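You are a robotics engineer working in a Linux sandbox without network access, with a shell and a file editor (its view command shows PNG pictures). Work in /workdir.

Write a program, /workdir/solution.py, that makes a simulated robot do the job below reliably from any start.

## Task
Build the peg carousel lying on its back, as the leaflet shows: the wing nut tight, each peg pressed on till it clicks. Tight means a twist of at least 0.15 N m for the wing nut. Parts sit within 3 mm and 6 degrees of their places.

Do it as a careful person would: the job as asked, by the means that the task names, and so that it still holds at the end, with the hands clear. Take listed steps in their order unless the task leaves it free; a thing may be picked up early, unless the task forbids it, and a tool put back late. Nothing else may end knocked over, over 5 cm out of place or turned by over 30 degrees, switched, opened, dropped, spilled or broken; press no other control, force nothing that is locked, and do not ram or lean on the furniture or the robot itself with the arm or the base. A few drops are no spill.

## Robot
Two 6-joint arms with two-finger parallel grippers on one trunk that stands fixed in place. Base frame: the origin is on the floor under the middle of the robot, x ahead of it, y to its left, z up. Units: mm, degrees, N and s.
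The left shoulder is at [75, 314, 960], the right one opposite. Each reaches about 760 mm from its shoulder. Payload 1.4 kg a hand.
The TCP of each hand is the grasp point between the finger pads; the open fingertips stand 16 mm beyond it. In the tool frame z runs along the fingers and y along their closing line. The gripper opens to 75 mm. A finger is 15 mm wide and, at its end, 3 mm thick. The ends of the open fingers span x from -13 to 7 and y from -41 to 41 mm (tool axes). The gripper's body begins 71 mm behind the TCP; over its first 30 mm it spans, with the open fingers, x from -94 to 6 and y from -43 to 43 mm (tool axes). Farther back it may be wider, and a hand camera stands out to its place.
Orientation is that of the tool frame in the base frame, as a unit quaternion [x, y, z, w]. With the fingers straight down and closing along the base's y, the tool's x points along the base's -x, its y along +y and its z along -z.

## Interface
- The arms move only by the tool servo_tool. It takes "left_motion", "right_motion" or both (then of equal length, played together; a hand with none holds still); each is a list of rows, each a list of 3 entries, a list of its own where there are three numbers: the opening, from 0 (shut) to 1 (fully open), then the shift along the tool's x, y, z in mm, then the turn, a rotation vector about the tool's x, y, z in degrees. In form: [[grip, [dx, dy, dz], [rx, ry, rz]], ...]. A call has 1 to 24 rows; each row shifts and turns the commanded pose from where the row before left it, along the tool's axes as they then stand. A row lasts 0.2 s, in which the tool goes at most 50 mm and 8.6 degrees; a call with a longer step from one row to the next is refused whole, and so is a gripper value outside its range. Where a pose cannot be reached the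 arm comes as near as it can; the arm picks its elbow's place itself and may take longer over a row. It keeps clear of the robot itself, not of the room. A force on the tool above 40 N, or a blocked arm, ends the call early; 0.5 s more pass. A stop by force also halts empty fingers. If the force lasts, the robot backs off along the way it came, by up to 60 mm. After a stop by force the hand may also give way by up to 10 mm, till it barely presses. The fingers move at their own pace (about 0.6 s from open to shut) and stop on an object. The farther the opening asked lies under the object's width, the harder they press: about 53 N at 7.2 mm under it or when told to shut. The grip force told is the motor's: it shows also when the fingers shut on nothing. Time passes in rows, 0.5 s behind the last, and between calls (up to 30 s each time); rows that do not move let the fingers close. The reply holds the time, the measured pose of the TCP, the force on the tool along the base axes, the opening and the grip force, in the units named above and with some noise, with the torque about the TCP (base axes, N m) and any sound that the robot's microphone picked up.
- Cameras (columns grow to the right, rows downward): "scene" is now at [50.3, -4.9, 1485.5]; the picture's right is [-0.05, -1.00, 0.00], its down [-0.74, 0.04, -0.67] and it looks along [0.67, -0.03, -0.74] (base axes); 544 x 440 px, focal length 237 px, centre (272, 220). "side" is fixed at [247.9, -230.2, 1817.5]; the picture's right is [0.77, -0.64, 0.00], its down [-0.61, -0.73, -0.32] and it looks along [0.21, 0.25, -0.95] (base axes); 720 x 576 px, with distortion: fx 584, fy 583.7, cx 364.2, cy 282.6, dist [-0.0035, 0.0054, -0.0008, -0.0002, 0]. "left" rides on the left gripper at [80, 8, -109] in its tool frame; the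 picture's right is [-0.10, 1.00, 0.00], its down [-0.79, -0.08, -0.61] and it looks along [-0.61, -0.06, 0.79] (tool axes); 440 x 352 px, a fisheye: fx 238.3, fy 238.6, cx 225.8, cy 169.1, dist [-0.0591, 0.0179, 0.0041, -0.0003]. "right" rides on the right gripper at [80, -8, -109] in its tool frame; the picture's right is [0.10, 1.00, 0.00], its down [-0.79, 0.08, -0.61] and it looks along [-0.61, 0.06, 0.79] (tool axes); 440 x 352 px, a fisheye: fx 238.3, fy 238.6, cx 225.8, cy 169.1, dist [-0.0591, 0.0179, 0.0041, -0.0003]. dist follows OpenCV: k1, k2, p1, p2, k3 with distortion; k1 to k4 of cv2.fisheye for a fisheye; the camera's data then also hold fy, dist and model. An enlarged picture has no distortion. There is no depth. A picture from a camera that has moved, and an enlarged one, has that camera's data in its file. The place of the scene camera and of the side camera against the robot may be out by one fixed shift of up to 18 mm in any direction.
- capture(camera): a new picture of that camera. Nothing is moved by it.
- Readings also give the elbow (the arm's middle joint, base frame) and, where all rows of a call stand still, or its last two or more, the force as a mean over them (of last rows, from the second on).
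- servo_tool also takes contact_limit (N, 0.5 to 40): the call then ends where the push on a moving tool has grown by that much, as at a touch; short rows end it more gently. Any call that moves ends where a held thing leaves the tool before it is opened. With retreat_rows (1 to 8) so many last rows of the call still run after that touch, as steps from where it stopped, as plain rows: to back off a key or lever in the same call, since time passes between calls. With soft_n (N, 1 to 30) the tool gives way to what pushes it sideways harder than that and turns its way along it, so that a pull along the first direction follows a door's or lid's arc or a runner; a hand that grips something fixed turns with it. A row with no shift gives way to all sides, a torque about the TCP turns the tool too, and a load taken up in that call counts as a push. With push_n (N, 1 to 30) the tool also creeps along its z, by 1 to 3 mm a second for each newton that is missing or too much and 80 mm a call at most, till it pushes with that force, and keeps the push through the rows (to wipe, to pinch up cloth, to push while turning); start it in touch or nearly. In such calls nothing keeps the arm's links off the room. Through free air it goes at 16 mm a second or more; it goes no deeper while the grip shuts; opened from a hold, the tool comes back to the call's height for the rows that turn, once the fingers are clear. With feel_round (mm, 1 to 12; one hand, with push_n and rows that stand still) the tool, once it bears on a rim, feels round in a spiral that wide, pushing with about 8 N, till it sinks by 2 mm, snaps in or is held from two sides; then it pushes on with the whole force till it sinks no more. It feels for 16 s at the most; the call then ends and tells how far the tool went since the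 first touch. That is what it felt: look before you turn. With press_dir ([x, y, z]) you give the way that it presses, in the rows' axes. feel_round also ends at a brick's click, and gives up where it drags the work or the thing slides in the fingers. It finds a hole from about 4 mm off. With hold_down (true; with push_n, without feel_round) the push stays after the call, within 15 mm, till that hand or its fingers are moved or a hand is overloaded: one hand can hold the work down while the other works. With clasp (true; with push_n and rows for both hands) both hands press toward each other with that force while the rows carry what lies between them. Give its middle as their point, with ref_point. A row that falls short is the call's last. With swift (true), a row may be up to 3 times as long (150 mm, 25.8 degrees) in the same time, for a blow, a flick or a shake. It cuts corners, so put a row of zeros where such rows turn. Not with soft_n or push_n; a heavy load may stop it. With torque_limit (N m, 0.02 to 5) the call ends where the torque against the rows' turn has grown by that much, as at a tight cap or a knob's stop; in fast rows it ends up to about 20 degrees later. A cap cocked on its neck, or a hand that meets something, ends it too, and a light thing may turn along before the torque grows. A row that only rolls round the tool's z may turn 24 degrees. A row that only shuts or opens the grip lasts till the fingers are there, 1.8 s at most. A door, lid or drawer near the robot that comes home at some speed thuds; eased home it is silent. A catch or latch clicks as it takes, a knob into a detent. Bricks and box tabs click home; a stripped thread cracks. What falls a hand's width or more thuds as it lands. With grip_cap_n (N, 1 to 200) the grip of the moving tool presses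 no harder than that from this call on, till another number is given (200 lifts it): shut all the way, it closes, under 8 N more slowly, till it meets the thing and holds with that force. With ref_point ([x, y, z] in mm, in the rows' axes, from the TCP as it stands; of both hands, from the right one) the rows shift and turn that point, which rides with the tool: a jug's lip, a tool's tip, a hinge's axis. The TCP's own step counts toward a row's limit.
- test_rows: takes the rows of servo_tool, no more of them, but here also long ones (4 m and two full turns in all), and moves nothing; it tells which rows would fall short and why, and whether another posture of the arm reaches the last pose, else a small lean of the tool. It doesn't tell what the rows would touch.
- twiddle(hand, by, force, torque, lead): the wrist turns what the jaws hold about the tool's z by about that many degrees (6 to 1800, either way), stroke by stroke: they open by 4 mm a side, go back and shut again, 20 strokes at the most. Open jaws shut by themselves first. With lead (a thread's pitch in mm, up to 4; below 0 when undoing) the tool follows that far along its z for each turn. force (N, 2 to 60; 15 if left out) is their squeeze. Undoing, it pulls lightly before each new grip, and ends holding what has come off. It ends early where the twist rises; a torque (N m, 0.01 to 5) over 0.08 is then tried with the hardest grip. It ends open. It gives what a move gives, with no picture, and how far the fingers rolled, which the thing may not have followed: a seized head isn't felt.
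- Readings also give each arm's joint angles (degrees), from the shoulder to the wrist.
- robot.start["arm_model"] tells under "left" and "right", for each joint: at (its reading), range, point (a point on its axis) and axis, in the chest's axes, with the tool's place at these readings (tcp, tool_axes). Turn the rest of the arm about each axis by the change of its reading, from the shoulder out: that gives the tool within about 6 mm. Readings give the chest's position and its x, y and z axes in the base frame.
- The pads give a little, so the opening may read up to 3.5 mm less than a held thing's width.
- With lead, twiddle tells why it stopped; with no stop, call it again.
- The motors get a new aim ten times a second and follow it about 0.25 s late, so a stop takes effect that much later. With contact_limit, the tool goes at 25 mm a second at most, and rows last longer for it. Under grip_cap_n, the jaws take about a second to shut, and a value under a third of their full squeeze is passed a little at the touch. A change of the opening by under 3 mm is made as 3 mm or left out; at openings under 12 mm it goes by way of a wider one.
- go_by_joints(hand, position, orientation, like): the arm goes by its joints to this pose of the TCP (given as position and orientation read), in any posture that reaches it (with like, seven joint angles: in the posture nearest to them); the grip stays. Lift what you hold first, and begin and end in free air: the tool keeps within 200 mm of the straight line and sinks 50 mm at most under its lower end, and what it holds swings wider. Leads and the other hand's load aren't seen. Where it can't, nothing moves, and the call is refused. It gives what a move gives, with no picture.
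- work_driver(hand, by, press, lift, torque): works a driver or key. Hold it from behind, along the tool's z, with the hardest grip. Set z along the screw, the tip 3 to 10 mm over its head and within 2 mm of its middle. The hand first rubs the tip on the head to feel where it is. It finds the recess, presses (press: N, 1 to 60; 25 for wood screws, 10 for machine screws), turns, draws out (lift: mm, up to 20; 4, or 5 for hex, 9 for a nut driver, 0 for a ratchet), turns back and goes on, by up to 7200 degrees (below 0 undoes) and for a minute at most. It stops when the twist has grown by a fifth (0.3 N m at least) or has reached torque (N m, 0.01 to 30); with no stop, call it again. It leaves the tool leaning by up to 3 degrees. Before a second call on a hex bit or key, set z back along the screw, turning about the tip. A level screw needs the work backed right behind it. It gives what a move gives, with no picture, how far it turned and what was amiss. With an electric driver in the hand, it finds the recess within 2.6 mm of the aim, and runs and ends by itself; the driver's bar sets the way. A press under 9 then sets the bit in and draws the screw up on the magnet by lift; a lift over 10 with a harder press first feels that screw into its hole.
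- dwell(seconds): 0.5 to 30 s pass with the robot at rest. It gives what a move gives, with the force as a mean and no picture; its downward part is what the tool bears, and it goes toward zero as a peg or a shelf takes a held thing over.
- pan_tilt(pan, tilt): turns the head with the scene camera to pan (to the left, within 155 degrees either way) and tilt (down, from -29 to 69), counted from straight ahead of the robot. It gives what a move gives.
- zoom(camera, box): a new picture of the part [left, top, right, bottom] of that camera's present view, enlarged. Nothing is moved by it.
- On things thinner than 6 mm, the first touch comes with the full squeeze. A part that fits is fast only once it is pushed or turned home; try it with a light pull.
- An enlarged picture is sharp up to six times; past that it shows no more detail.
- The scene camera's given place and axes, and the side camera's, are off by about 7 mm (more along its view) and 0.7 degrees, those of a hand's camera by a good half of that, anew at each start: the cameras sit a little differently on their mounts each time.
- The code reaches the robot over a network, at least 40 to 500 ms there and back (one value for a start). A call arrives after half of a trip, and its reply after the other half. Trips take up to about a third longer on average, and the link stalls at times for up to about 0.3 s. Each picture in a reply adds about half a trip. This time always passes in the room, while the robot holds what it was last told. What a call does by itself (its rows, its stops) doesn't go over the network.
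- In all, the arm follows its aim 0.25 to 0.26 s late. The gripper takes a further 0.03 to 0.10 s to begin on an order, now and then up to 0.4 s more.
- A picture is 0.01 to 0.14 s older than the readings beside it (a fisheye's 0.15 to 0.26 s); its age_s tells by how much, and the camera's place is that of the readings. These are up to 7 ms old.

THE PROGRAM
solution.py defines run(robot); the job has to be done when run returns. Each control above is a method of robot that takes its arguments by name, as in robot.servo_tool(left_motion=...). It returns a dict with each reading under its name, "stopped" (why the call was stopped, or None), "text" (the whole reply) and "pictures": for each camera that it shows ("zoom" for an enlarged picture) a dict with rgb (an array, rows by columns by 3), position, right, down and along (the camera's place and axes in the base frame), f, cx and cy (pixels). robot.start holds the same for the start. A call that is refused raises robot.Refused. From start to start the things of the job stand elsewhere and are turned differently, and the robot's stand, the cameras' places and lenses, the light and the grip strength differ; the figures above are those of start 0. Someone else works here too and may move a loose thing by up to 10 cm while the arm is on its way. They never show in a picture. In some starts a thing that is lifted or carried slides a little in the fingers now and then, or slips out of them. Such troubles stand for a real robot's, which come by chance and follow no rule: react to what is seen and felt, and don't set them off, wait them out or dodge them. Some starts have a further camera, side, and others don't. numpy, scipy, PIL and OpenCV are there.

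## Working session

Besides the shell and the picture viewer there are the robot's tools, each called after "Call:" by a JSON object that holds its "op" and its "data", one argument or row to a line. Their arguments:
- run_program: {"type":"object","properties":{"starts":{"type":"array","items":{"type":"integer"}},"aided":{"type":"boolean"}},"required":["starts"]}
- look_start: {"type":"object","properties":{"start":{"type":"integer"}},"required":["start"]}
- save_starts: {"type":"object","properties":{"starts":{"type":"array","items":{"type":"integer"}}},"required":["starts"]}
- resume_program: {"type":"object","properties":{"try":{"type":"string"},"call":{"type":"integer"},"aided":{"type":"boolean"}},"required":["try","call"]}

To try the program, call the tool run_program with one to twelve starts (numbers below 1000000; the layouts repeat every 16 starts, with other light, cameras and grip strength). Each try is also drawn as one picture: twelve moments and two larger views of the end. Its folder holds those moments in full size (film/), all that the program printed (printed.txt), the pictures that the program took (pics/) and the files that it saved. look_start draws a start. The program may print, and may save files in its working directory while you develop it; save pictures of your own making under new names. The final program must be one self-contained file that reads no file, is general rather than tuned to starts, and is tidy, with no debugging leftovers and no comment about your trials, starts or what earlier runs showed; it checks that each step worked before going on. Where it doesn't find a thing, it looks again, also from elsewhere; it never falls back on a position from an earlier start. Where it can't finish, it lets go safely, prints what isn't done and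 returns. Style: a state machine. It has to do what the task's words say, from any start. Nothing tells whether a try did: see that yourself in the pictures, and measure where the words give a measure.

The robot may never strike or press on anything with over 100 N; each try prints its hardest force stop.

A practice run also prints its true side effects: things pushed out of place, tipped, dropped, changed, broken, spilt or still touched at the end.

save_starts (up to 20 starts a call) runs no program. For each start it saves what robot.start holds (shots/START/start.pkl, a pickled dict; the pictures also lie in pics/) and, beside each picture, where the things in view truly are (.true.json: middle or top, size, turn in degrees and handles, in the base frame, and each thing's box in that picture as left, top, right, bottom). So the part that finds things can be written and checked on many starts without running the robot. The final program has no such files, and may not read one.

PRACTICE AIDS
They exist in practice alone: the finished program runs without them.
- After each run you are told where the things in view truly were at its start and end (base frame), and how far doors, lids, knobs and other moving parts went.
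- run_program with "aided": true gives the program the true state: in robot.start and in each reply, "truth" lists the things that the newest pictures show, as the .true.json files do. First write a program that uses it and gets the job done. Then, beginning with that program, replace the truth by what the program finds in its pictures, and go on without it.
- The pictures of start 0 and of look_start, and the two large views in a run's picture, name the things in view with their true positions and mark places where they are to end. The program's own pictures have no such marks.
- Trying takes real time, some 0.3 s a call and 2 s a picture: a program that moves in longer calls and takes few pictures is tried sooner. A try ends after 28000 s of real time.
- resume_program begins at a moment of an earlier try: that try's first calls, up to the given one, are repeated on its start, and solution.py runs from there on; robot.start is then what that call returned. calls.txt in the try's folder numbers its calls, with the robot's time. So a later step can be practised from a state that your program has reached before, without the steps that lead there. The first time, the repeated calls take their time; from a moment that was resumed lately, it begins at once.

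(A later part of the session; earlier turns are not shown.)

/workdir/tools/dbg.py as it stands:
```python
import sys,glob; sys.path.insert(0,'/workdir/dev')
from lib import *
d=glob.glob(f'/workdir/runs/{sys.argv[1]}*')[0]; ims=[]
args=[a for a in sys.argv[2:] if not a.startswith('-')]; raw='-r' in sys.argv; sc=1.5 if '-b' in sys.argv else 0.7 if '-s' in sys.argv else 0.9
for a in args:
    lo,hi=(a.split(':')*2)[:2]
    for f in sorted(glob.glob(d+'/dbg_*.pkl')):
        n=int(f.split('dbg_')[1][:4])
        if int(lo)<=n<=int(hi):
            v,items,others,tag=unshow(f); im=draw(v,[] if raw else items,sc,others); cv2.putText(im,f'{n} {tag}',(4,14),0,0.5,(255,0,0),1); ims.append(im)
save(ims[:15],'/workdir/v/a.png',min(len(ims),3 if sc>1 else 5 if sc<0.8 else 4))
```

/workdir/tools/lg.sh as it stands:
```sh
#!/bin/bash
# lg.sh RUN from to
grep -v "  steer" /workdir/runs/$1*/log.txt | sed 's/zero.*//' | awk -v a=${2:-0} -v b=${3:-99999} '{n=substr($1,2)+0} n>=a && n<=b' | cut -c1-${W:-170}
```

Call:
{"op": "run_program", "data": {
  "starts": [48,50,51,52,53,54,55,56,58,60,61,63],
  "aided": true
}}

```text
start 48: the program ran to its end; ended at 4859 s after 2223 calls; force stops 0; side effects: none; picture: runs/033_start48/film.png
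truly, at the start (base frame, mm): carousel hub middle [474.0, 116.0, 761.0], turned 79.0 degrees; carousel arm middle [414.0, 337.0, 758.0], turned -95.0 degrees; carousel arm middle [457.0, 333.0, 758.0], turned -95.0 degrees; carousel arm middle [500.0, 330.0, 758.0], turned -95.0 degrees; carousel arm middle [543.0, 326.0, 758.0], turned -95.0 degrees; carousel arm middle [586.0, 323.0, 758.0], turned -95.0 degrees; carousel arm middle [629.0, 319.0, 758.0], turned -95.0 degrees; locking disc middle [623.0, -160.0, 749.0], turned -91.0 degrees; swivel peg middle [463.0, -133.0, 781.0], turned -91.0 degrees; swivel peg middle [462.0, -208.0, 781.0], turned -91.0 degrees; swivel peg middle [462.0, -283.0, 781.0], turned -91.0 degrees; swivel peg middle [533.0, -134.0, 781.0], turned -91.0 degrees; swivel peg middle [532.0, -209.0, 781.0], turned -91.0 degrees; swivel peg middle [532.0, -284.0, 781.0], turned -91.0 degrees; wing nut middle [622.0, -265.0, 755.0], turned -91.0 degrees; arm tray middle [522.0, 328.0, 746.0], turned -95.0 degrees
truly, at the end (base frame, mm): carousel hub middle [423.0, 89.0, 761.0], turned 33.0 degrees; carousel arm middle [505.0, 27.0, 754.0], turned -26.0 degrees; carousel arm middle [382.0, 89.0, 754.0], turned 153.0 degrees; carousel arm middle [441.0, 127.0, 754.0], turned 92.0 degrees; carousel arm middle [501.0, 95.0, 754.0], turned 32.0 degrees; carousel arm middle [447.0, -11.0, 754.0], turned -87.0 degrees; carousel arm middle [384.0, 21.0, 754.0], turned -149.0 degrees; locking disc middle [623.0, -160.0, 749.0], turned -91.0 degrees; swivel peg middle [463.0, -133.0, 781.0], turned -91.0 degrees; swivel peg middle [462.0, -208.0, 781.0], turned -91.0 degrees; swivel peg middle [462.0, -283.0, 781.0], turned -91.0 degrees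; swivel peg middle [533.0, -134.0, 781.0], turned -91.0 degrees; swivel peg middle [532.0, -209.0, 781.0], turned -91.0 degrees; swivel peg middle [532.0, -284.0, 781.0], turned -91.0 degrees; wing nut middle [622.0, -265.0, 755.0], turned -91.0 degrees; peg tray middle [547.0, -209.0, 746.0], turned -91.0 degrees
Not done: disc, wing nut, peg, peg, peg, peg, peg, peg, tightening the wing nut
real 2912 s, cpu 220 s

start 50: the program ran to its end; ended at 1703 s after 1163 calls; force stops 0; side effects: none; picture: runs/033_start50/film.png
truly, at the start (base frame, mm): carousel hub middle [490.0, -85.0, 761.0], turned -25.0 degrees; carousel arm middle [366.0, 189.0, 758.0], turned -82.0 degrees; carousel arm middle [409.0, 195.0, 758.0], turned -82.0 degrees; carousel arm middle [451.0, 201.0, 758.0], turned -82.0 degrees; carousel arm middle [494.0, 207.0, 758.0], turned -82.0 degrees; carousel arm middle [536.0, 213.0, 758.0], turned -82.0 degrees; carousel arm middle [579.0, 219.0, 758.0], turned -82.0 degrees; locking disc middle [553.0, -370.0, 749.0], turned -91.0 degrees; swivel peg middle [394.0, -340.0, 781.0], turned -91.0 degrees; swivel peg middle [392.0, -415.0, 781.0], turned -91.0 degrees; swivel peg middle [390.0, -490.0, 781.0], turned -91.0 degrees; swivel peg middle [464.0, -342.0, 781.0], turned -91.0 degrees; swivel peg middle [462.0, -417.0, 781.0], turned -91.0 degrees; swivel peg middle [460.0, -492.0, 781.0], turned -91.0 degrees; wing nut middle [550.0, -474.0, 755.0], turned -91.0 degrees; arm tray middle [472.0, 204.0, 746.0], turned -82.0 degrees
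truly, at the end (base frame, mm): carousel hub middle [400.0, -78.0, 761.0], turned 12.0 degrees; carousel arm middle [360.0, -63.0, 754.0], turned 134.0 degrees; carousel arm middle [428.0, -47.0, 754.0], turned 73.0 degrees; carousel arm middle [475.0, -97.0, 754.0], turned 15.0 degrees; carousel arm middle [455.0, -163.0, 754.0], turned -45.0 degrees; carousel arm middle [388.0, -180.0, 754.0], turned -105.0 degrees; carousel arm middle [340.0, -130.0, 754.0], turned -165.0 degrees; locking disc middle [407.0, -114.0, 763.0], turned 127.0 degrees; swivel peg middle [328.0, -29.0, 795.0], turned -46.0 degrees; swivel peg middle [377.0, -225.0, 795.0], turned 75.0 degrees; swivel peg middle [520.0, -85.0, 795.0], turned 15.0 degrees; swivel peg middle [488.0, -196.0, 795.0], turned 135.0 degrees; swivel peg middle [442.0, -2.0, 795.0], turned 73.0 degrees; swivel peg middle [295.0, -142.0, 795.0], turned 16.0 degrees; wing nut middle [407.0, -114.0, 779.0], turned -147.0 degrees; peg tray middle [475.0, -417.0, 746.0], turned -92.0 degrees
align: an arm is not where it was seen before
align: an arm is not where it was seen before
align: an arm is not where it was seen before
align: the peg will not line up
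align: the peg will not line up
The carousel is built.
real 2351 s, cpu 79 s

start 51: the program ran to its end; ended at 1582 s after 1019 calls; force stops 0; side effects: none; picture: runs/033_start51/film.png
truly, at the start (base frame, mm): carousel hub middle [525.0, 49.0, 761.0], turned 180.0 degrees; carousel arm middle [417.0, 357.0, 758.0], turned -88.0 degrees; carousel arm middle [460.0, 358.0, 758.0], turned -88.0 degrees; carousel arm middle [503.0, 360.0, 758.0], turned -88.0 degrees; carousel arm middle [546.0, 362.0, 758.0], turned -88.0 degrees; carousel arm middle [589.0, 363.0, 758.0], turned -88.0 degrees; carousel arm middle [632.0, 365.0, 758.0], turned -88.0 degrees; locking disc middle [587.0, -211.0, 749.0], turned -89.0 degrees; swivel peg middle [427.0, -189.0, 781.0], turned -89.0 degrees; swivel peg middle [428.0, -264.0, 781.0], turned -89.0 degrees; swivel peg middle [430.0, -339.0, 781.0], turned -89.0 degrees; swivel peg middle [497.0, -188.0, 781.0], turned -89.0 degrees; swivel peg middle [498.0, -263.0, 781.0], turned -89.0 degrees; swivel peg middle [500.0, -338.0, 781.0], turned -89.0 degrees; wing nut middle [589.0, -316.0, 755.0], turned -89.0 degrees; peg tray middle [513.0, -262.0, 746.0], turned -89.0 degrees
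truly, at the end (base frame, mm): carousel hub middle [402.0, 33.0, 761.0], turned 18.0 degrees; carousel arm middle [362.0, 45.0, 754.0], turned 138.0 degrees; carousel arm middle [466.0, -46.0, 754.0], turned -39.0 degrees; carousel arm middle [427.0, 67.0, 754.0], turned 79.0 degrees; carousel arm middle [479.0, 22.0, 754.0], turned 21.0 degrees; carousel arm middle [401.0, -70.0, 754.0], turned -99.0 degrees; carousel arm middle [349.0, -25.0, 754.0], turned -159.0 degrees; locking disc middle [414.0, -2.0, 763.0], turned -21.0 degrees; swivel peg middle [394.0, -116.0, 795.0], turned -100.0 degrees; swivel peg middle [466.0, -261.0, 781.0], turned -88.0 degrees; swivel peg middle [429.0, -339.0, 781.0], turned -89.0 degrees; swivel peg middle [592.0, -195.0, 751.0], turned -70.0 degrees; swivel peg middle [509.0, -263.0, 781.0], turned -89.0 degrees; swivel peg middle [499.0, -338.0, 781.0], turned -89.0 degrees; wing nut middle [414.0, -2.0, 779.0], turned -144.0 degrees; arm tray middle [525.0, 361.0, 746.0], turned -88.0 degrees
align: an arm is not where it was seen before
align: an arm is not where it was seen before
align: an arm is not where it was seen before
align: an arm is not where it was seen before
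align: an arm is not where it was seen before
Not done: disc, peg, peg, peg, peg, peg
real 2126 s, cpu 70 s

start 52: the program ran to its end; ended at 327 s after 211 calls; force stops 0; side effects: none; picture: runs/033_start52/film.png
truly, at the start (base frame, mm): carousel hub middle [621.0, -77.0, 761.0], turned -98.0 degrees; carousel arm middle [417.0, 230.0, 758.0], turned -90.0 degrees; carousel arm middle [460.0, 230.0, 758.0], turned -90.0 degrees; carousel arm middle [503.0, 230.0, 758.0], turned -90.0 degrees; carousel arm middle [546.0, 230.0, 758.0], turned -90.0 degrees; carousel arm middle [589.0, 230.0, 758.0], turned -90.0 degrees; carousel arm middle [632.0, 230.0, 758.0], turned -90.0 degrees; locking disc middle [600.0, -320.0, 749.0], turned -90.0 degrees; swivel peg middle [440.0, -295.0, 781.0], turned -90.0 degrees; swivel peg middle [440.0, -370.0, 781.0], turned -90.0 degrees; swivel peg middle [440.0, -445.0, 781.0], turned -90.0 degrees; swivel peg middle [510.0, -295.0, 781.0], turned -90.0 degrees; swivel peg middle [510.0, -370.0, 781.0], turned -90.0 degrees; swivel peg middle [510.0, -445.0, 781.0], turned -90.0 degrees; wing nut middle [600.0, -425.0, 755.0], turned -90.0 degrees; arm tray middle [525.0, 230.0, 746.0], turned -90.0 degrees
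truly, at the end (base frame, mm): carousel hub middle [476.0, -47.0, 761.0], turned -88.0 degrees; carousel arm middle [500.0, -82.0, 754.0], turned -29.0 degrees; carousel arm middle [499.0, -13.0, 754.0], turned 29.0 degrees; carousel arm middle [441.0, -117.0, 754.0], turned -89.0 degrees; carousel arm middle [552.0, 229.0, 758.0], turned -97.0 degrees; carousel arm middle [590.0, 230.0, 758.0], turned -90.0 degrees; carousel arm middle [633.0, 230.0, 758.0], turned -90.0 degrees; locking disc middle [600.0, -320.0, 749.0], turned -90.0 degrees; swivel peg middle [440.0, -295.0, 781.0], turned -90.0 degrees; swivel peg middle [440.0, -370.0, 781.0], turned -90.0 degrees; swivel peg middle [440.0, -445.0, 781.0], turned -90.0 degrees; swivel peg middle [510.0, -295.0, 781.0], turned -90.0 degrees; swivel peg middle [510.0, -370.0, 781.0], turned -90.0 degrees; swivel peg middle [510.0, -445.0, 781.0], turned -90.0 degrees; wing nut middle [600.0, -425.0, 755.0], turned -90.0 degrees; peg tray middle [525.0, -370.0, 746.0], turned -90.0 degrees
fetch: a part is not where it was seen before
fetch: a part is not where it was seen before
fetch: a part is not where it was seen before
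fetch: a part is not where it was seen before
Not done: arm, arm, arm, disc, wing nut, peg, peg, peg, peg, peg, peg, tightening the wing nut
real 306 s, cpu 24 s

start 53: the program ran to its end; ended at 1762 s after 1150 calls; force stops 0; side effects: none; picture: runs/033_start53/film.png
truly, at the start (base frame, mm): carousel hub middle [524.0, -21.0, 761.0], turned -149.0 degrees; carousel arm middle [418.0, 246.0, 758.0], turned -87.0 degrees; carousel arm middle [460.0, 248.0, 758.0], turned -87.0 degrees; carousel arm middle [503.0, 250.0, 758.0], turned -87.0 degrees; carousel arm middle [546.0, 252.0, 758.0], turned -87.0 degrees; carousel arm middle [589.0, 254.0, 758.0], turned -87.0 degrees; carousel arm middle [632.0, 256.0, 758.0], turned -87.0 degrees; locking disc middle [620.0, -278.0, 749.0], turned -97.0 degrees; swivel peg middle [465.0, -233.0, 781.0], turned -97.0 degrees; swivel peg middle [455.0, -307.0, 781.0], turned -97.0 degrees; swivel peg middle [446.0, -381.0, 781.0], turned -97.0 degrees; swivel peg middle [534.0, -242.0, 781.0], turned -97.0 degrees; swivel peg middle [525.0, -316.0, 781.0], turned -97.0 degrees; swivel peg middle [515.0, -390.0, 781.0], turned -97.0 degrees; wing nut middle [607.0, -382.0, 755.0], turned -97.0 degrees; peg tray middle [540.0, -318.0, 746.0], turned -97.0 degrees
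truly, at the end (base frame, mm): carousel hub middle [456.0, 4.0, 761.0], turned -1.0 degrees; carousel arm middle [423.0, 29.0, 754.0], turned 116.0 degrees; carousel arm middle [492.0, 26.0, 754.0], turned 56.0 degrees; carousel arm middle [524.0, -34.0, 754.0], turned -1.0 degrees; carousel arm middle [490.0, -92.0, 754.0], turned -58.0 degrees; carousel arm middle [421.0, -92.0, 754.0], turned -119.0 degrees; carousel arm middle [386.0, -33.0, 754.0], turned -179.0 degrees; locking disc middle [455.0, -33.0, 763.0], turned -53.0 degrees; swivel peg middle [402.0, 70.0, 795.0], turned -63.0 degrees; swivel peg middle [398.0, -133.0, 795.0], turned -119.0 degrees; swivel peg middle [518.0, 65.0, 795.0], turned 57.0 degrees; swivel peg middle [514.0, -132.0, 795.0], turned 122.0 degrees; swivel peg middle [570.0, -34.0, 795.0], turned 180.0 degrees; swivel peg middle [339.0, -33.0, 795.0], turned -179.0 degrees; wing nut middle [455.0, -33.0, 779.0], turned -162.0 degrees; peg tray middle [538.0, -320.0, 746.0], turned -97.0 degrees
shift_hub: a part is not where it was seen before
screw: a part is not where it was seen before
locate: a part is not where it was seen before
align: an arm is not where it was seen before
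align: an arm is not where it was seen before
The carousel is built.
real 2342 s, cpu 76 s

start 54: the program ran to its end; ended at 2378 s after 1475 calls; force stops 0; side effects: none; picture: runs/033_start54/film.png
truly, at the start (base frame, mm): carousel hub middle [584.0, -132.0, 761.0], turned -67.0 degrees; carousel arm middle [415.0, 192.0, 758.0], turned -89.0 degrees; carousel arm middle [458.0, 193.0, 758.0], turned -89.0 degrees; carousel arm middle [501.0, 193.0, 758.0], turned -89.0 degrees; carousel arm middle [544.0, 194.0, 758.0], turned -89.0 degrees; carousel arm middle [587.0, 194.0, 758.0], turned -89.0 degrees; carousel arm middle [630.0, 195.0, 758.0], turned -89.0 degrees; locking disc middle [576.0, -353.0, 749.0], turned -85.0 degrees; swivel peg middle [414.0, -342.0, 781.0], turned -85.0 degrees; swivel peg middle [421.0, -417.0, 781.0], turned -85.0 degrees; swivel peg middle [427.0, -491.0, 781.0], turned -85.0 degrees; swivel peg middle [484.0, -336.0, 781.0], turned -85.0 degrees; swivel peg middle [491.0, -410.0, 781.0], turned -85.0 degrees; swivel peg middle [497.0, -485.0, 781.0], turned -85.0 degrees; wing nut middle [585.0, -457.0, 755.0], turned -85.0 degrees; peg tray middle [506.0, -409.0, 746.0], turned -85.0 degrees
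truly, at the end (base frame, mm): carousel hub middle [496.0, -91.0, 761.0], turned -59.0 degrees; carousel arm middle [496.0, -48.0, 754.0], turned 64.0 degrees; carousel arm middle [533.0, -107.0, 754.0], turned 4.0 degrees; carousel arm middle [432.0, -171.0, 754.0], turned -116.0 degrees; carousel arm middle [395.0, -113.0, 754.0], turned -176.0 degrees; carousel arm middle [501.0, -168.0, 754.0], turned -56.0 degrees; carousel arm middle [427.0, -51.0, 754.0], turned 124.0 degrees; locking disc middle [464.0, -110.0, 763.0], turned 32.0 degrees; swivel peg middle [517.0, -7.0, 795.0], turned -116.0 degrees; swivel peg middle [348.0, -116.0, 795.0], turned 4.0 degrees; swivel peg middle [427.0, -491.0, 781.0], turned -85.0 degrees; swivel peg middle [411.0, -213.0, 795.0], turned -116.0 degrees; swivel peg middle [580.0, -104.0, 795.0], turned 4.0 degrees; swivel peg middle [496.0, -427.0, 781.0], turned -86.0 degrees; wing nut middle [464.0, -110.0, 779.0], turned 138.0 degrees; peg tray middle [505.0, -409.0, 746.0], turned -85.0 degrees
insert: the hub is not where it was seen before
lift_off: the arm will not go down
align: an arm is not where it was seen before
align: an arm is not where it was seen before
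align: an arm is not where it was seen before
align: an arm is not where it was seen before
Not done: disc, peg, peg
real 2696 s, cpu 96 s

start 55: the program ran to its end; ended at 1368 s after 781 calls; force stops 0; side effects: none; picture: runs/033_start55/film.png
truly, at the start (base frame, mm): carousel hub middle [427.0, -163.0, 761.0], turned 138.0 degrees; carousel arm middle [271.0, 167.0, 758.0], turned -97.0 degrees; carousel arm middle [314.0, 162.0, 758.0], turned -97.0 degrees; carousel arm middle [357.0, 157.0, 758.0], turned -97.0 degrees; carousel arm middle [399.0, 152.0, 758.0], turned -97.0 degrees; carousel arm middle [442.0, 147.0, 758.0], turned -97.0 degrees; carousel arm middle [485.0, 141.0, 758.0], turned -97.0 degrees; locking disc middle [450.0, -370.0, 749.0], turned -90.0 degrees; swivel peg middle [290.0, -345.0, 781.0], turned -90.0 degrees; swivel peg middle [290.0, -420.0, 781.0], turned -90.0 degrees; swivel peg middle [290.0, -495.0, 781.0], turned -90.0 degrees; swivel peg middle [360.0, -345.0, 781.0], turned -90.0 degrees; swivel peg middle [360.0, -420.0, 781.0], turned -90.0 degrees; swivel peg middle [360.0, -495.0, 781.0], turned -90.0 degrees; wing nut middle [450.0, -475.0, 755.0], turned -90.0 degrees; arm tray middle [378.0, 155.0, 746.0], turned -97.0 degrees
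truly, at the end (base frame, mm): carousel hub middle [317.0, -188.0, 761.0], turned -105.0 degrees; carousel arm middle [216.0, -199.0, 754.0], turned -161.0 degrees; carousel arm middle [266.0, -246.0, 754.0], turned -101.0 degrees; carousel arm middle [349.0, -161.0, 754.0], turned 13.0 degrees; carousel arm middle [330.0, -228.0, 754.0], turned -46.0 degrees; carousel arm middle [231.0, -131.0, 754.0], turned 139.0 degrees; carousel arm middle [299.0, -112.0, 754.0], turned 75.0 degrees; locking disc middle [281.0, -178.0, 763.0], turned -169.0 degrees; swivel peg middle [313.0, -369.0, 781.0], turned -88.0 degrees; swivel peg middle [288.0, -431.0, 781.0], turned -88.0 degrees; swivel peg middle [290.0, -506.0, 781.0], turned -88.0 degrees; swivel peg middle [355.0, -354.0, 781.0], turned -88.0 degrees; swivel peg middle [358.0, -429.0, 781.0], turned -88.0 degrees; swivel peg middle [360.0, -504.0, 781.0], turned -88.0 degrees; wing nut middle [281.0, -178.0, 779.0], turned 96.0 degrees; peg tray middle [373.0, -428.0, 746.0], turned -88.0 degrees
fetch: a part is not where it was seen before
screw: a part is not where it was seen before
screw: a part is not where it was seen before
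align: an arm is not where it was seen before
align: an arm is not where it was seen before
Not done: peg, peg, peg, peg, peg, peg
real 1622 s, cpu 56 s

start 56: the program ran to its end; ended at 1639 s after 977 calls; force stops 0; side effects: none; picture: runs/033_start56/film.png
truly, at the start (base frame, mm): carousel hub middle [422.0, 72.0, 761.0], turned 85.0 degrees; carousel arm middle [318.0, 397.0, 758.0], turned -98.0 degrees; carousel arm middle [361.0, 391.0, 758.0], turned -98.0 degrees; carousel arm middle [403.0, 385.0, 758.0], turned -98.0 degrees; carousel arm middle [446.0, 378.0, 758.0], turned -98.0 degrees; carousel arm middle [488.0, 372.0, 758.0], turned -98.0 degrees; carousel arm middle [531.0, 366.0, 758.0], turned -98.0 degrees; locking disc middle [493.0, -170.0, 749.0], turned -93.0 degrees; swivel peg middle [335.0, -138.0, 781.0], turned -93.0 degrees; swivel peg middle [331.0, -213.0, 781.0], turned -93.0 degrees; swivel peg middle [328.0, -288.0, 781.0], turned -93.0 degrees; swivel peg middle [405.0, -141.0, 781.0], turned -93.0 degrees; swivel peg middle [401.0, -216.0, 781.0], turned -93.0 degrees; swivel peg middle [398.0, -291.0, 781.0], turned -93.0 degrees; wing nut middle [489.0, -275.0, 755.0], turned -93.0 degrees; peg tray middle [416.0, -217.0, 746.0], turned -93.0 degrees
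truly, at the end (base frame, mm): carousel hub middle [404.0, 61.0, 761.0], turned -96.0 degrees; carousel arm middle [373.0, 134.0, 754.0], turned 86.0 degrees; carousel arm middle [311.0, 105.0, 754.0], turned 145.0 degrees; carousel arm middle [304.0, 37.0, 754.0], turned -156.0 degrees; carousel arm middle [359.0, -4.0, 754.0], turned -97.0 degrees; carousel arm middle [423.0, 23.0, 754.0], turned -37.0 degrees; carousel arm middle [430.0, 94.0, 754.0], turned 26.0 degrees; locking disc middle [368.0, 65.0, 763.0], turned -103.0 degrees; swivel peg middle [472.0, 114.0, 795.0], turned 25.0 degrees; swivel peg middle [376.0, 180.0, 795.0], turned 87.0 degrees; swivel peg middle [460.0, -5.0, 795.0], turned 143.0 degrees; swivel peg middle [273.0, 131.0, 795.0], turned 146.0 degrees; swivel peg middle [262.0, 17.0, 795.0], turned 25.0 degrees; swivel peg middle [354.0, -50.0, 795.0], turned -97.0 degrees; wing nut middle [368.0, 65.0, 779.0], turned 105.0 degrees; arm tray middle [424.0, 382.0, 746.0], turned -98.0 degrees
fetch: a part is not where it was seen before
The carousel is built.
real 2287 s, cpu 50 s

start 58: the program ran to its end; ended at 1416 s after 974 calls; force stops 0; side effects: none; picture: runs/033_start58/film.png
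truly, at the start (base frame, mm): carousel hub middle [497.0, 2.0, 761.0], turned -159.0 degrees; carousel arm middle [314.0, 347.0, 758.0], turned -92.0 degrees; carousel arm middle [357.0, 345.0, 758.0], turned -92.0 degrees; carousel arm middle [400.0, 343.0, 758.0], turned -92.0 degrees; carousel arm middle [443.0, 341.0, 758.0], turned -92.0 degrees; carousel arm middle [486.0, 340.0, 758.0], turned -92.0 degrees; carousel arm middle [529.0, 338.0, 758.0], turned -92.0 degrees; locking disc middle [508.0, -220.0, 749.0], turned -93.0 degrees; swivel peg middle [349.0, -186.0, 781.0], turned -93.0 degrees; swivel peg middle [345.0, -261.0, 781.0], turned -93.0 degrees; swivel peg middle [341.0, -336.0, 781.0], turned -93.0 degrees; swivel peg middle [419.0, -190.0, 781.0], turned -93.0 degrees; swivel peg middle [415.0, -265.0, 781.0], turned -93.0 degrees; swivel peg middle [411.0, -340.0, 781.0], turned -93.0 degrees; wing nut middle [502.0, -325.0, 755.0], turned -93.0 degrees; peg tray middle [430.0, -265.0, 746.0], turned -93.0 degrees
truly, at the end (base frame, mm): carousel hub middle [355.0, -1.0, 761.0], turned -165.0 degrees; carousel arm middle [412.0, 52.0, 754.0], turned 15.0 degrees; carousel arm middle [365.0, 101.0, 754.0], turned 73.0 degrees; carousel arm middle [298.0, 85.0, 754.0], turned 132.0 degrees; carousel arm middle [396.0, -13.0, 754.0], turned -42.0 degrees; carousel arm middle [329.0, -32.0, 754.0], turned -102.0 degrees; carousel arm middle [279.0, 18.0, 754.0], turned -166.0 degrees; locking disc middle [345.0, 35.0, 763.0], turned -151.0 degrees; swivel peg middle [373.0, -209.0, 781.0], turned -94.0 degrees; swivel peg middle [345.0, -260.0, 781.0], turned -93.0 degrees; swivel peg middle [341.0, -335.0, 781.0], turned -93.0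 degrees; swivel peg middle [417.0, -207.0, 781.0], turned -93.0 degrees; swivel peg middle [415.0, -264.0, 781.0], turned -93.0 degrees; swivel peg middle [411.0, -339.0, 781.0], turned -93.0 degrees; wing nut middle [345.0, 35.0, 779.0], turned -175.0 degrees; arm tray middle [422.0, 343.0, 746.0], turned -92.0 degrees
locate: a part is not where it was seen before
align: an arm is not where it was seen before
align: an arm is not where it was seen before
align: an arm is not where it was seen before
align: an arm is not where it was seen before
Not done: peg, peg, peg, peg, peg, peg
real 1869 s, cpu 59 s

start 60: the program ran to its end; ended at 1713 s after 1079 calls; force stops 0; side effects: none; picture: runs/033_start60/film.png
truly, at the start (base frame, mm): carousel hub middle [529.0, -46.0, 761.0], turned -88.0 degrees; carousel arm middle [412.0, 195.0, 758.0], turned -58.0 degrees; carousel arm middle [448.0, 217.0, 758.0], turned -58.0 degrees; carousel arm middle [485.0, 240.0, 758.0], turned -58.0 degrees; carousel arm middle [522.0, 262.0, 758.0], turned -58.0 degrees; carousel arm middle [558.0, 285.0, 758.0], turned -58.0 degrees; carousel arm middle [595.0, 307.0, 758.0], turned -58.0 degrees; locking disc middle [573.0, -270.0, 749.0], turned -96.0 degrees; swivel peg middle [417.0, -228.0, 781.0], turned -96.0 degrees; swivel peg middle [409.0, -303.0, 781.0], turned -96.0 degrees; swivel peg middle [401.0, -377.0, 781.0], turned -96.0 degrees; swivel peg middle [486.0, -235.0, 781.0], turned -96.0 degrees; swivel peg middle [478.0, -310.0, 781.0], turned -96.0 degrees; swivel peg middle [471.0, -385.0, 781.0], turned -96.0 degrees; wing nut middle [562.0, -374.0, 755.0], turned -96.0 degrees; peg tray middle [493.0, -312.0, 746.0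], turned -96.0 degrees
truly, at the end (base frame, mm): carousel hub middle [372.0, -6.0, 761.0], turned 27.0 degrees; carousel arm middle [330.0, -2.0, 754.0], turned 149.0 degrees; carousel arm middle [390.0, 31.0, 754.0], turned 90.0 degrees; carousel arm middle [450.0, -5.0, 754.0], turned 30.0 degrees; carousel arm middle [448.0, -75.0, 754.0], turned -30.0 degrees; carousel arm middle [387.0, -107.0, 754.0], turned -90.0 degrees; carousel arm middle [328.0, -71.0, 754.0], turned -150.0 degrees; locking disc middle [389.0, -39.0, 763.0], turned 2.0 degrees; swivel peg middle [454.0, -239.0, 781.0], turned -95.0 degrees; swivel peg middle [408.0, -303.0, 781.0], turned -96.0 degrees; swivel peg middle [400.0, -377.0, 781.0], turned -96.0 degrees; swivel peg middle [497.0, -236.0, 781.0], turned -95.0 degrees; swivel peg middle [478.0, -310.0, 781.0], turned -96.0 degrees; swivel peg middle [470.0, -385.0, 781.0], turned -96.0 degrees; wing nut middle [389.0, -39.0, 779.0], turned -136.0 degrees; peg tray middle [493.0, -311.0, 746.0], turned -96.0 degrees
align: the peg will not line up
align: the peg will not line up
fetch: a part is not where it was seen before
align: an arm is not where it was seen before
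Not done: peg, peg, peg, peg, peg, peg
real 2165 s, cpu 56 s

start 61: the program ran to its end; ended at 1198 s after 775 calls; force stops 0; side effects: none; picture: runs/033_start61/film.png
truly, at the start (base frame, mm): carousel hub middle [436.0, 59.0, 761.0], turned 0.0 degrees; carousel arm middle [316.0, 343.0, 758.0], turned -92.0 degrees; carousel arm middle [359.0, 341.0, 758.0], turned -92.0 degrees; carousel arm middle [402.0, 339.0, 758.0], turned -92.0 degrees; carousel arm middle [445.0, 338.0, 758.0], turned -92.0 degrees; carousel arm middle [488.0, 336.0, 758.0], turned -92.0 degrees; carousel arm middle [531.0, 334.0, 758.0], turned -92.0 degrees; locking disc middle [524.0, -212.0, 749.0], turned -93.0 degrees; swivel peg middle [366.0, -177.0, 781.0], turned -93.0 degrees; swivel peg middle [361.0, -252.0, 781.0], turned -93.0 degrees; swivel peg middle [357.0, -327.0, 781.0], turned -93.0 degrees; swivel peg middle [436.0, -182.0, 781.0], turned -93.0 degrees; swivel peg middle [431.0, -256.0, 781.0], turned -93.0 degrees; swivel peg middle [427.0, -331.0, 781.0], turned -93.0 degrees; wing nut middle [518.0, -317.0, 755.0], turned -93.0 degrees; peg tray middle [446.0, -257.0, 746.0], turned -93.0 degrees
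truly, at the end (base frame, mm): carousel hub middle [337.0, 60.0, 761.0], turned 5.0 degrees; carousel arm middle [271.0, 18.0, 754.0], turned -176.0 degrees; carousel arm middle [301.0, 81.0, 754.0], turned 122.0 degrees; carousel arm middle [370.0, 86.0, 754.0], turned 63.0 degrees; carousel arm middle [408.0, 31.0, 754.0], turned 8.0 degrees; carousel arm middle [381.0, -32.0, 754.0], turned -52.0 degrees; carousel arm middle [312.0, -40.0, 754.0], turned -112.0 degrees; locking disc middle [339.0, 23.0, 763.0], turned 128.0 degrees; swivel peg middle [396.0, -205.0, 781.0], turned -93.0 degrees; swivel peg middle [361.0, -253.0, 781.0], turned -93.0 degrees; swivel peg middle [357.0, -328.0, 781.0], turned -93.0 degrees; swivel peg middle [436.0, -182.0, 781.0], turned -93.0 degrees; swivel peg middle [431.0, -257.0, 781.0], turned -93.0 degrees; swivel peg middle [427.0, -332.0, 781.0], turned -93.0 degrees; wing nut middle [340.0, 23.0, 779.0], turned -157.0 degrees; arm tray middle [424.0, 339.0, 746.0], turned -92.0 degrees
screw: a part is not where it was seen before
screw: a part is not where it was seen before
align: an arm is not where it was seen before
lift_off: the peg will not go down
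Not done: peg, peg, peg, peg, peg, peg
real 1558 s, cpu 50 s

start 63: the program ran to its end; ended at 1558 s after 1004 calls; force stops 0; side effects: none; picture: runs/033_start63/film.png
truly, at the start (base frame, mm): carousel hub middle [474.0, -80.0, 761.0], turned -160.0 degrees; carousel arm middle [354.0, 178.0, 758.0], turned -92.0 degrees; carousel arm middle [397.0, 177.0, 758.0], turned -92.0 degrees; carousel arm middle [440.0, 175.0, 758.0], turned -92.0 degrees; carousel arm middle [483.0, 174.0, 758.0], turned -92.0 degrees; carousel arm middle [526.0, 173.0, 758.0], turned -92.0 degrees; carousel arm middle [569.0, 172.0, 758.0], turned -92.0 degrees; locking disc middle [550.0, -320.0, 749.0], turned -90.0 degrees; swivel peg middle [390.0, -295.0, 781.0], turned -90.0 degrees; swivel peg middle [390.0, -370.0, 781.0], turned -90.0 degrees; swivel peg middle [390.0, -445.0, 781.0], turned -90.0 degrees; swivel peg middle [460.0, -295.0, 781.0], turned -90.0 degrees; swivel peg middle [460.0, -370.0, 781.0], turned -90.0 degrees; swivel peg middle [460.0, -445.0, 781.0], turned -90.0 degrees; wing nut middle [550.0, -425.0, 755.0], turned -90.0 degrees; arm tray middle [462.0, 175.0, 746.0], turned -92.0 degrees
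truly, at the end (base frame, mm): carousel hub middle [380.0, -73.0, 761.0], turned 9.0 degrees; carousel arm middle [454.0, -97.0, 754.0], turned 11.0 degrees; carousel arm middle [343.0, -56.0, 754.0], turned 128.0 degrees; carousel arm middle [409.0, -44.0, 754.0], turned 72.0 degrees; carousel arm middle [431.0, -162.0, 754.0], turned -49.0 degrees; carousel arm middle [363.0, -174.0, 754.0], turned -108.0 degrees; carousel arm middle [318.0, -123.0, 754.0], turned -168.0 degrees; locking disc middle [386.0, -110.0, 763.0], turned -45.0 degrees; swivel peg middle [422.0, -304.0, 781.0], turned -90.0 degrees; swivel peg middle [406.0, -371.0, 781.0], turned -90.0 degrees; swivel peg middle [390.0, -445.0, 781.0], turned -90.0 degrees; swivel peg middle [460.0, -295.0, 781.0], turned -90.0 degrees; swivel peg middle [460.0, -370.0, 781.0], turned -90.0 degrees; swivel peg middle [460.0, -445.0, 781.0], turned -90.0 degrees; wing nut middle [386.0, -109.0, 779.0], turned -158.0 degrees; peg tray middle [475.0, -370.0, 746.0], turned -90.0 degrees
align: an arm is not where it was seen before
lift_off: the peg will not go down
align: an arm is not where it was seen before
carry: an arm is not where it was seen before
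Not done: peg, peg, peg, peg, peg, peg
real 1984 s, cpu 57 s
```

```bash
cd /workdir && n=$(grep -m1 "TROUBLE an arm" runs/033_start58/log.txt | sed 's/\].*//;s/\[//'); W=160 tools/lg.sh 033_start58 $((n-22)) $n; python tools/dbg.py 033_start58 $((n-16)):$n
```

```text
[639] arm fit 0.87 119 [ 7.  -0.5] 0.30
[639] measure off [-5.8 -5.9  1.3] [-2.3  0.1 -0.7] base 740.00 [0. 0.] TRUE [13.  -4.8  2.6] tilt 2 
[639] STATE lift_off
[639] feel -6.50 arm height 733.50
[640] STATE align
[646] held 0.89 83 [-0.  -0.  -0.1] [-0.   0.   0.1]
[647] arm fit 0.73 129 [15.5  0.8] 0.02
[647] measure off [-15.6   1.3  14.1] [ 0.2 -0.6  0.4] base 733.50 [0. 0.] TRUE [20.8  0.7  9.6] tilt 1 
[647] landing [-16.1  -1.1] [-0.5 -0.5  0.4]
[651] held 0.90 83 [0. 0. 0.] [-0.  0.  0.]
[652] arm fit 0.46 151 [-1.5 -0.6] -0.00
[652] measure off [ 2.4  3.1 14.8] [ 0.9 -0.8  0.3] base 733.50 [0. 0.] TRUE [36.4  1.6 10.6] tilt 1 
[652] landing [1.8 0.5] [ 0.2 -0.7  0.3]
[656] held 0.90 83 [ 0.  -0.  -0.1] [-0.  0.  0.]
[657] arm fit 0.53 131 [10.4  0.2] -0.01
[657] measure off [-9.7  2.8 15.3] [ 0.9 -0.3  0.3] base 733.50 [0. 0.] TRUE [35.   1.4 10.6] tilt 1 
[657] landing [-10.4  -0.1] [ 0.1 -0.1  0.3]
[660] held 0.90 83 [-0. -0.  0.] [-0. -0.  0.]
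[661] arm fit 0.38 132 [ 1.7 -0.1] -0.05
[661] TROUBLE an arm is not where it was seen before
[661] STATE recover
```

View /workdir/v/a.png

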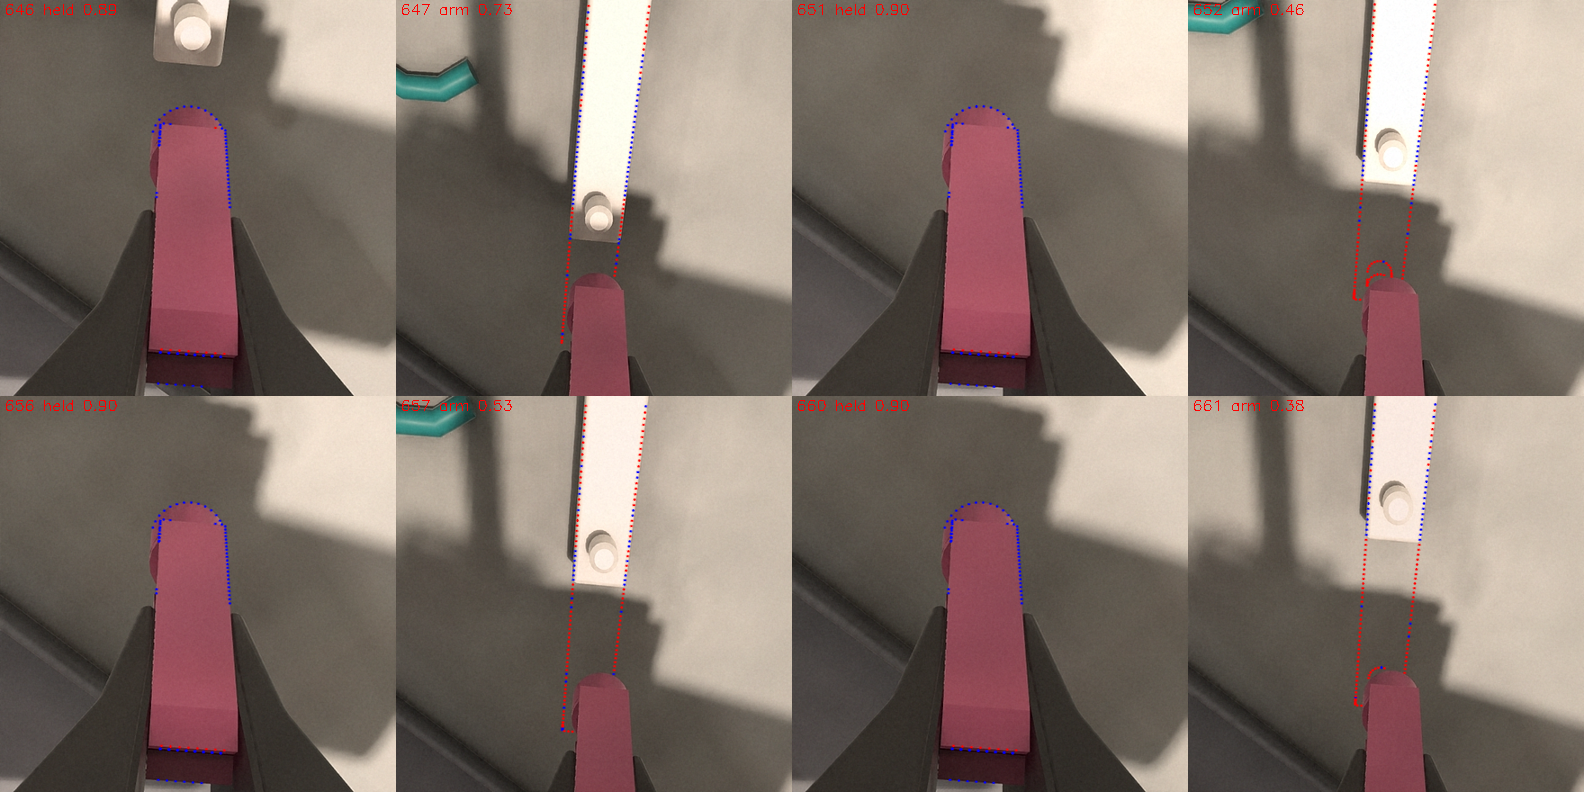

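```bash
cd /workdir && W=150 tools/lg.sh 033_start58 612 639 | grep -v "held\|STATE"; python tools/dbg.py 033_start58 614:639 -s
```

```text
[619] arm fit 0.80 136 [-0.6 -1.4] 0.06
[619] measure off [ 0.8  3.9 13.4] [ 0.6  0.2 -0.4] base 740.00 [0. 0.] TRUE [12.5  3.1 15.6] tilt 1 
[619] landing [0.5 2. ] [ 0.1  0.3 -0.4]
[625] arm fit 0.63 57 [-0.4  0.2] -0.08
[625] measure off [ 0.5  1.3 13.8] [ 0.1  0.3 -0.4] base 740.00 [0. 0.] TRUE [11.6  0.1 15.6] tilt 1 
[625] landing [ 0.1 -0.8] [-0.5  0.4 -0.4]
[626] entered [-0.4 -5.3  1.6] [-2.7 -1.1  0.8]
[628] arm fit 0.77 53 [-1.  -0.3] -0.04
[628] measure off [ 0.5 -4.8  4.1] [-1.8  0.6 -0.4] base 740.00 [0. 0.] TRUE [10.8 -4.3  5.6] tilt 2 
[628] force [0.2 0.6 0. ]
[629] press 8 [-0.4 -0.2  4.5] [ 4.3 -9.4 -2.1]
[630] press 13 [ 2.7  1.2 10. ] [ 4.1 -9.4 -2.5]
[631] press 17 [-0.3 -0.5 13.1] [ 3.9 -9.7 -3.3]
[632] press 20 [-0.9 -0.7 15.5] [  4.2 -10.   -3.7]
[633] press 23 [-1.5 -0.9 18. ] [  5.  -10.3  -3.9]
[634] press 26 [ 0.1  0.2 21.6] [  4.8 -10.6  -4.4]
[635] press 29 [-1.4 -0.6 23.8] [  4.8 -10.5  -5.1]
[636] press 32 [-2.  -1.  26.9] [  4.4 -12.7  -6.5]
[639] arm fit 0.87 119 [ 7.  -0.5] 0.30
[639] measure off [-5.8 -5.9  1.3] [-2.3  0.1 -0.7] base 740.00 [0. 0.] TRUE [13.  -4.8  2.6] tilt 2 
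[639] feel -6.50 arm height 733.50
```

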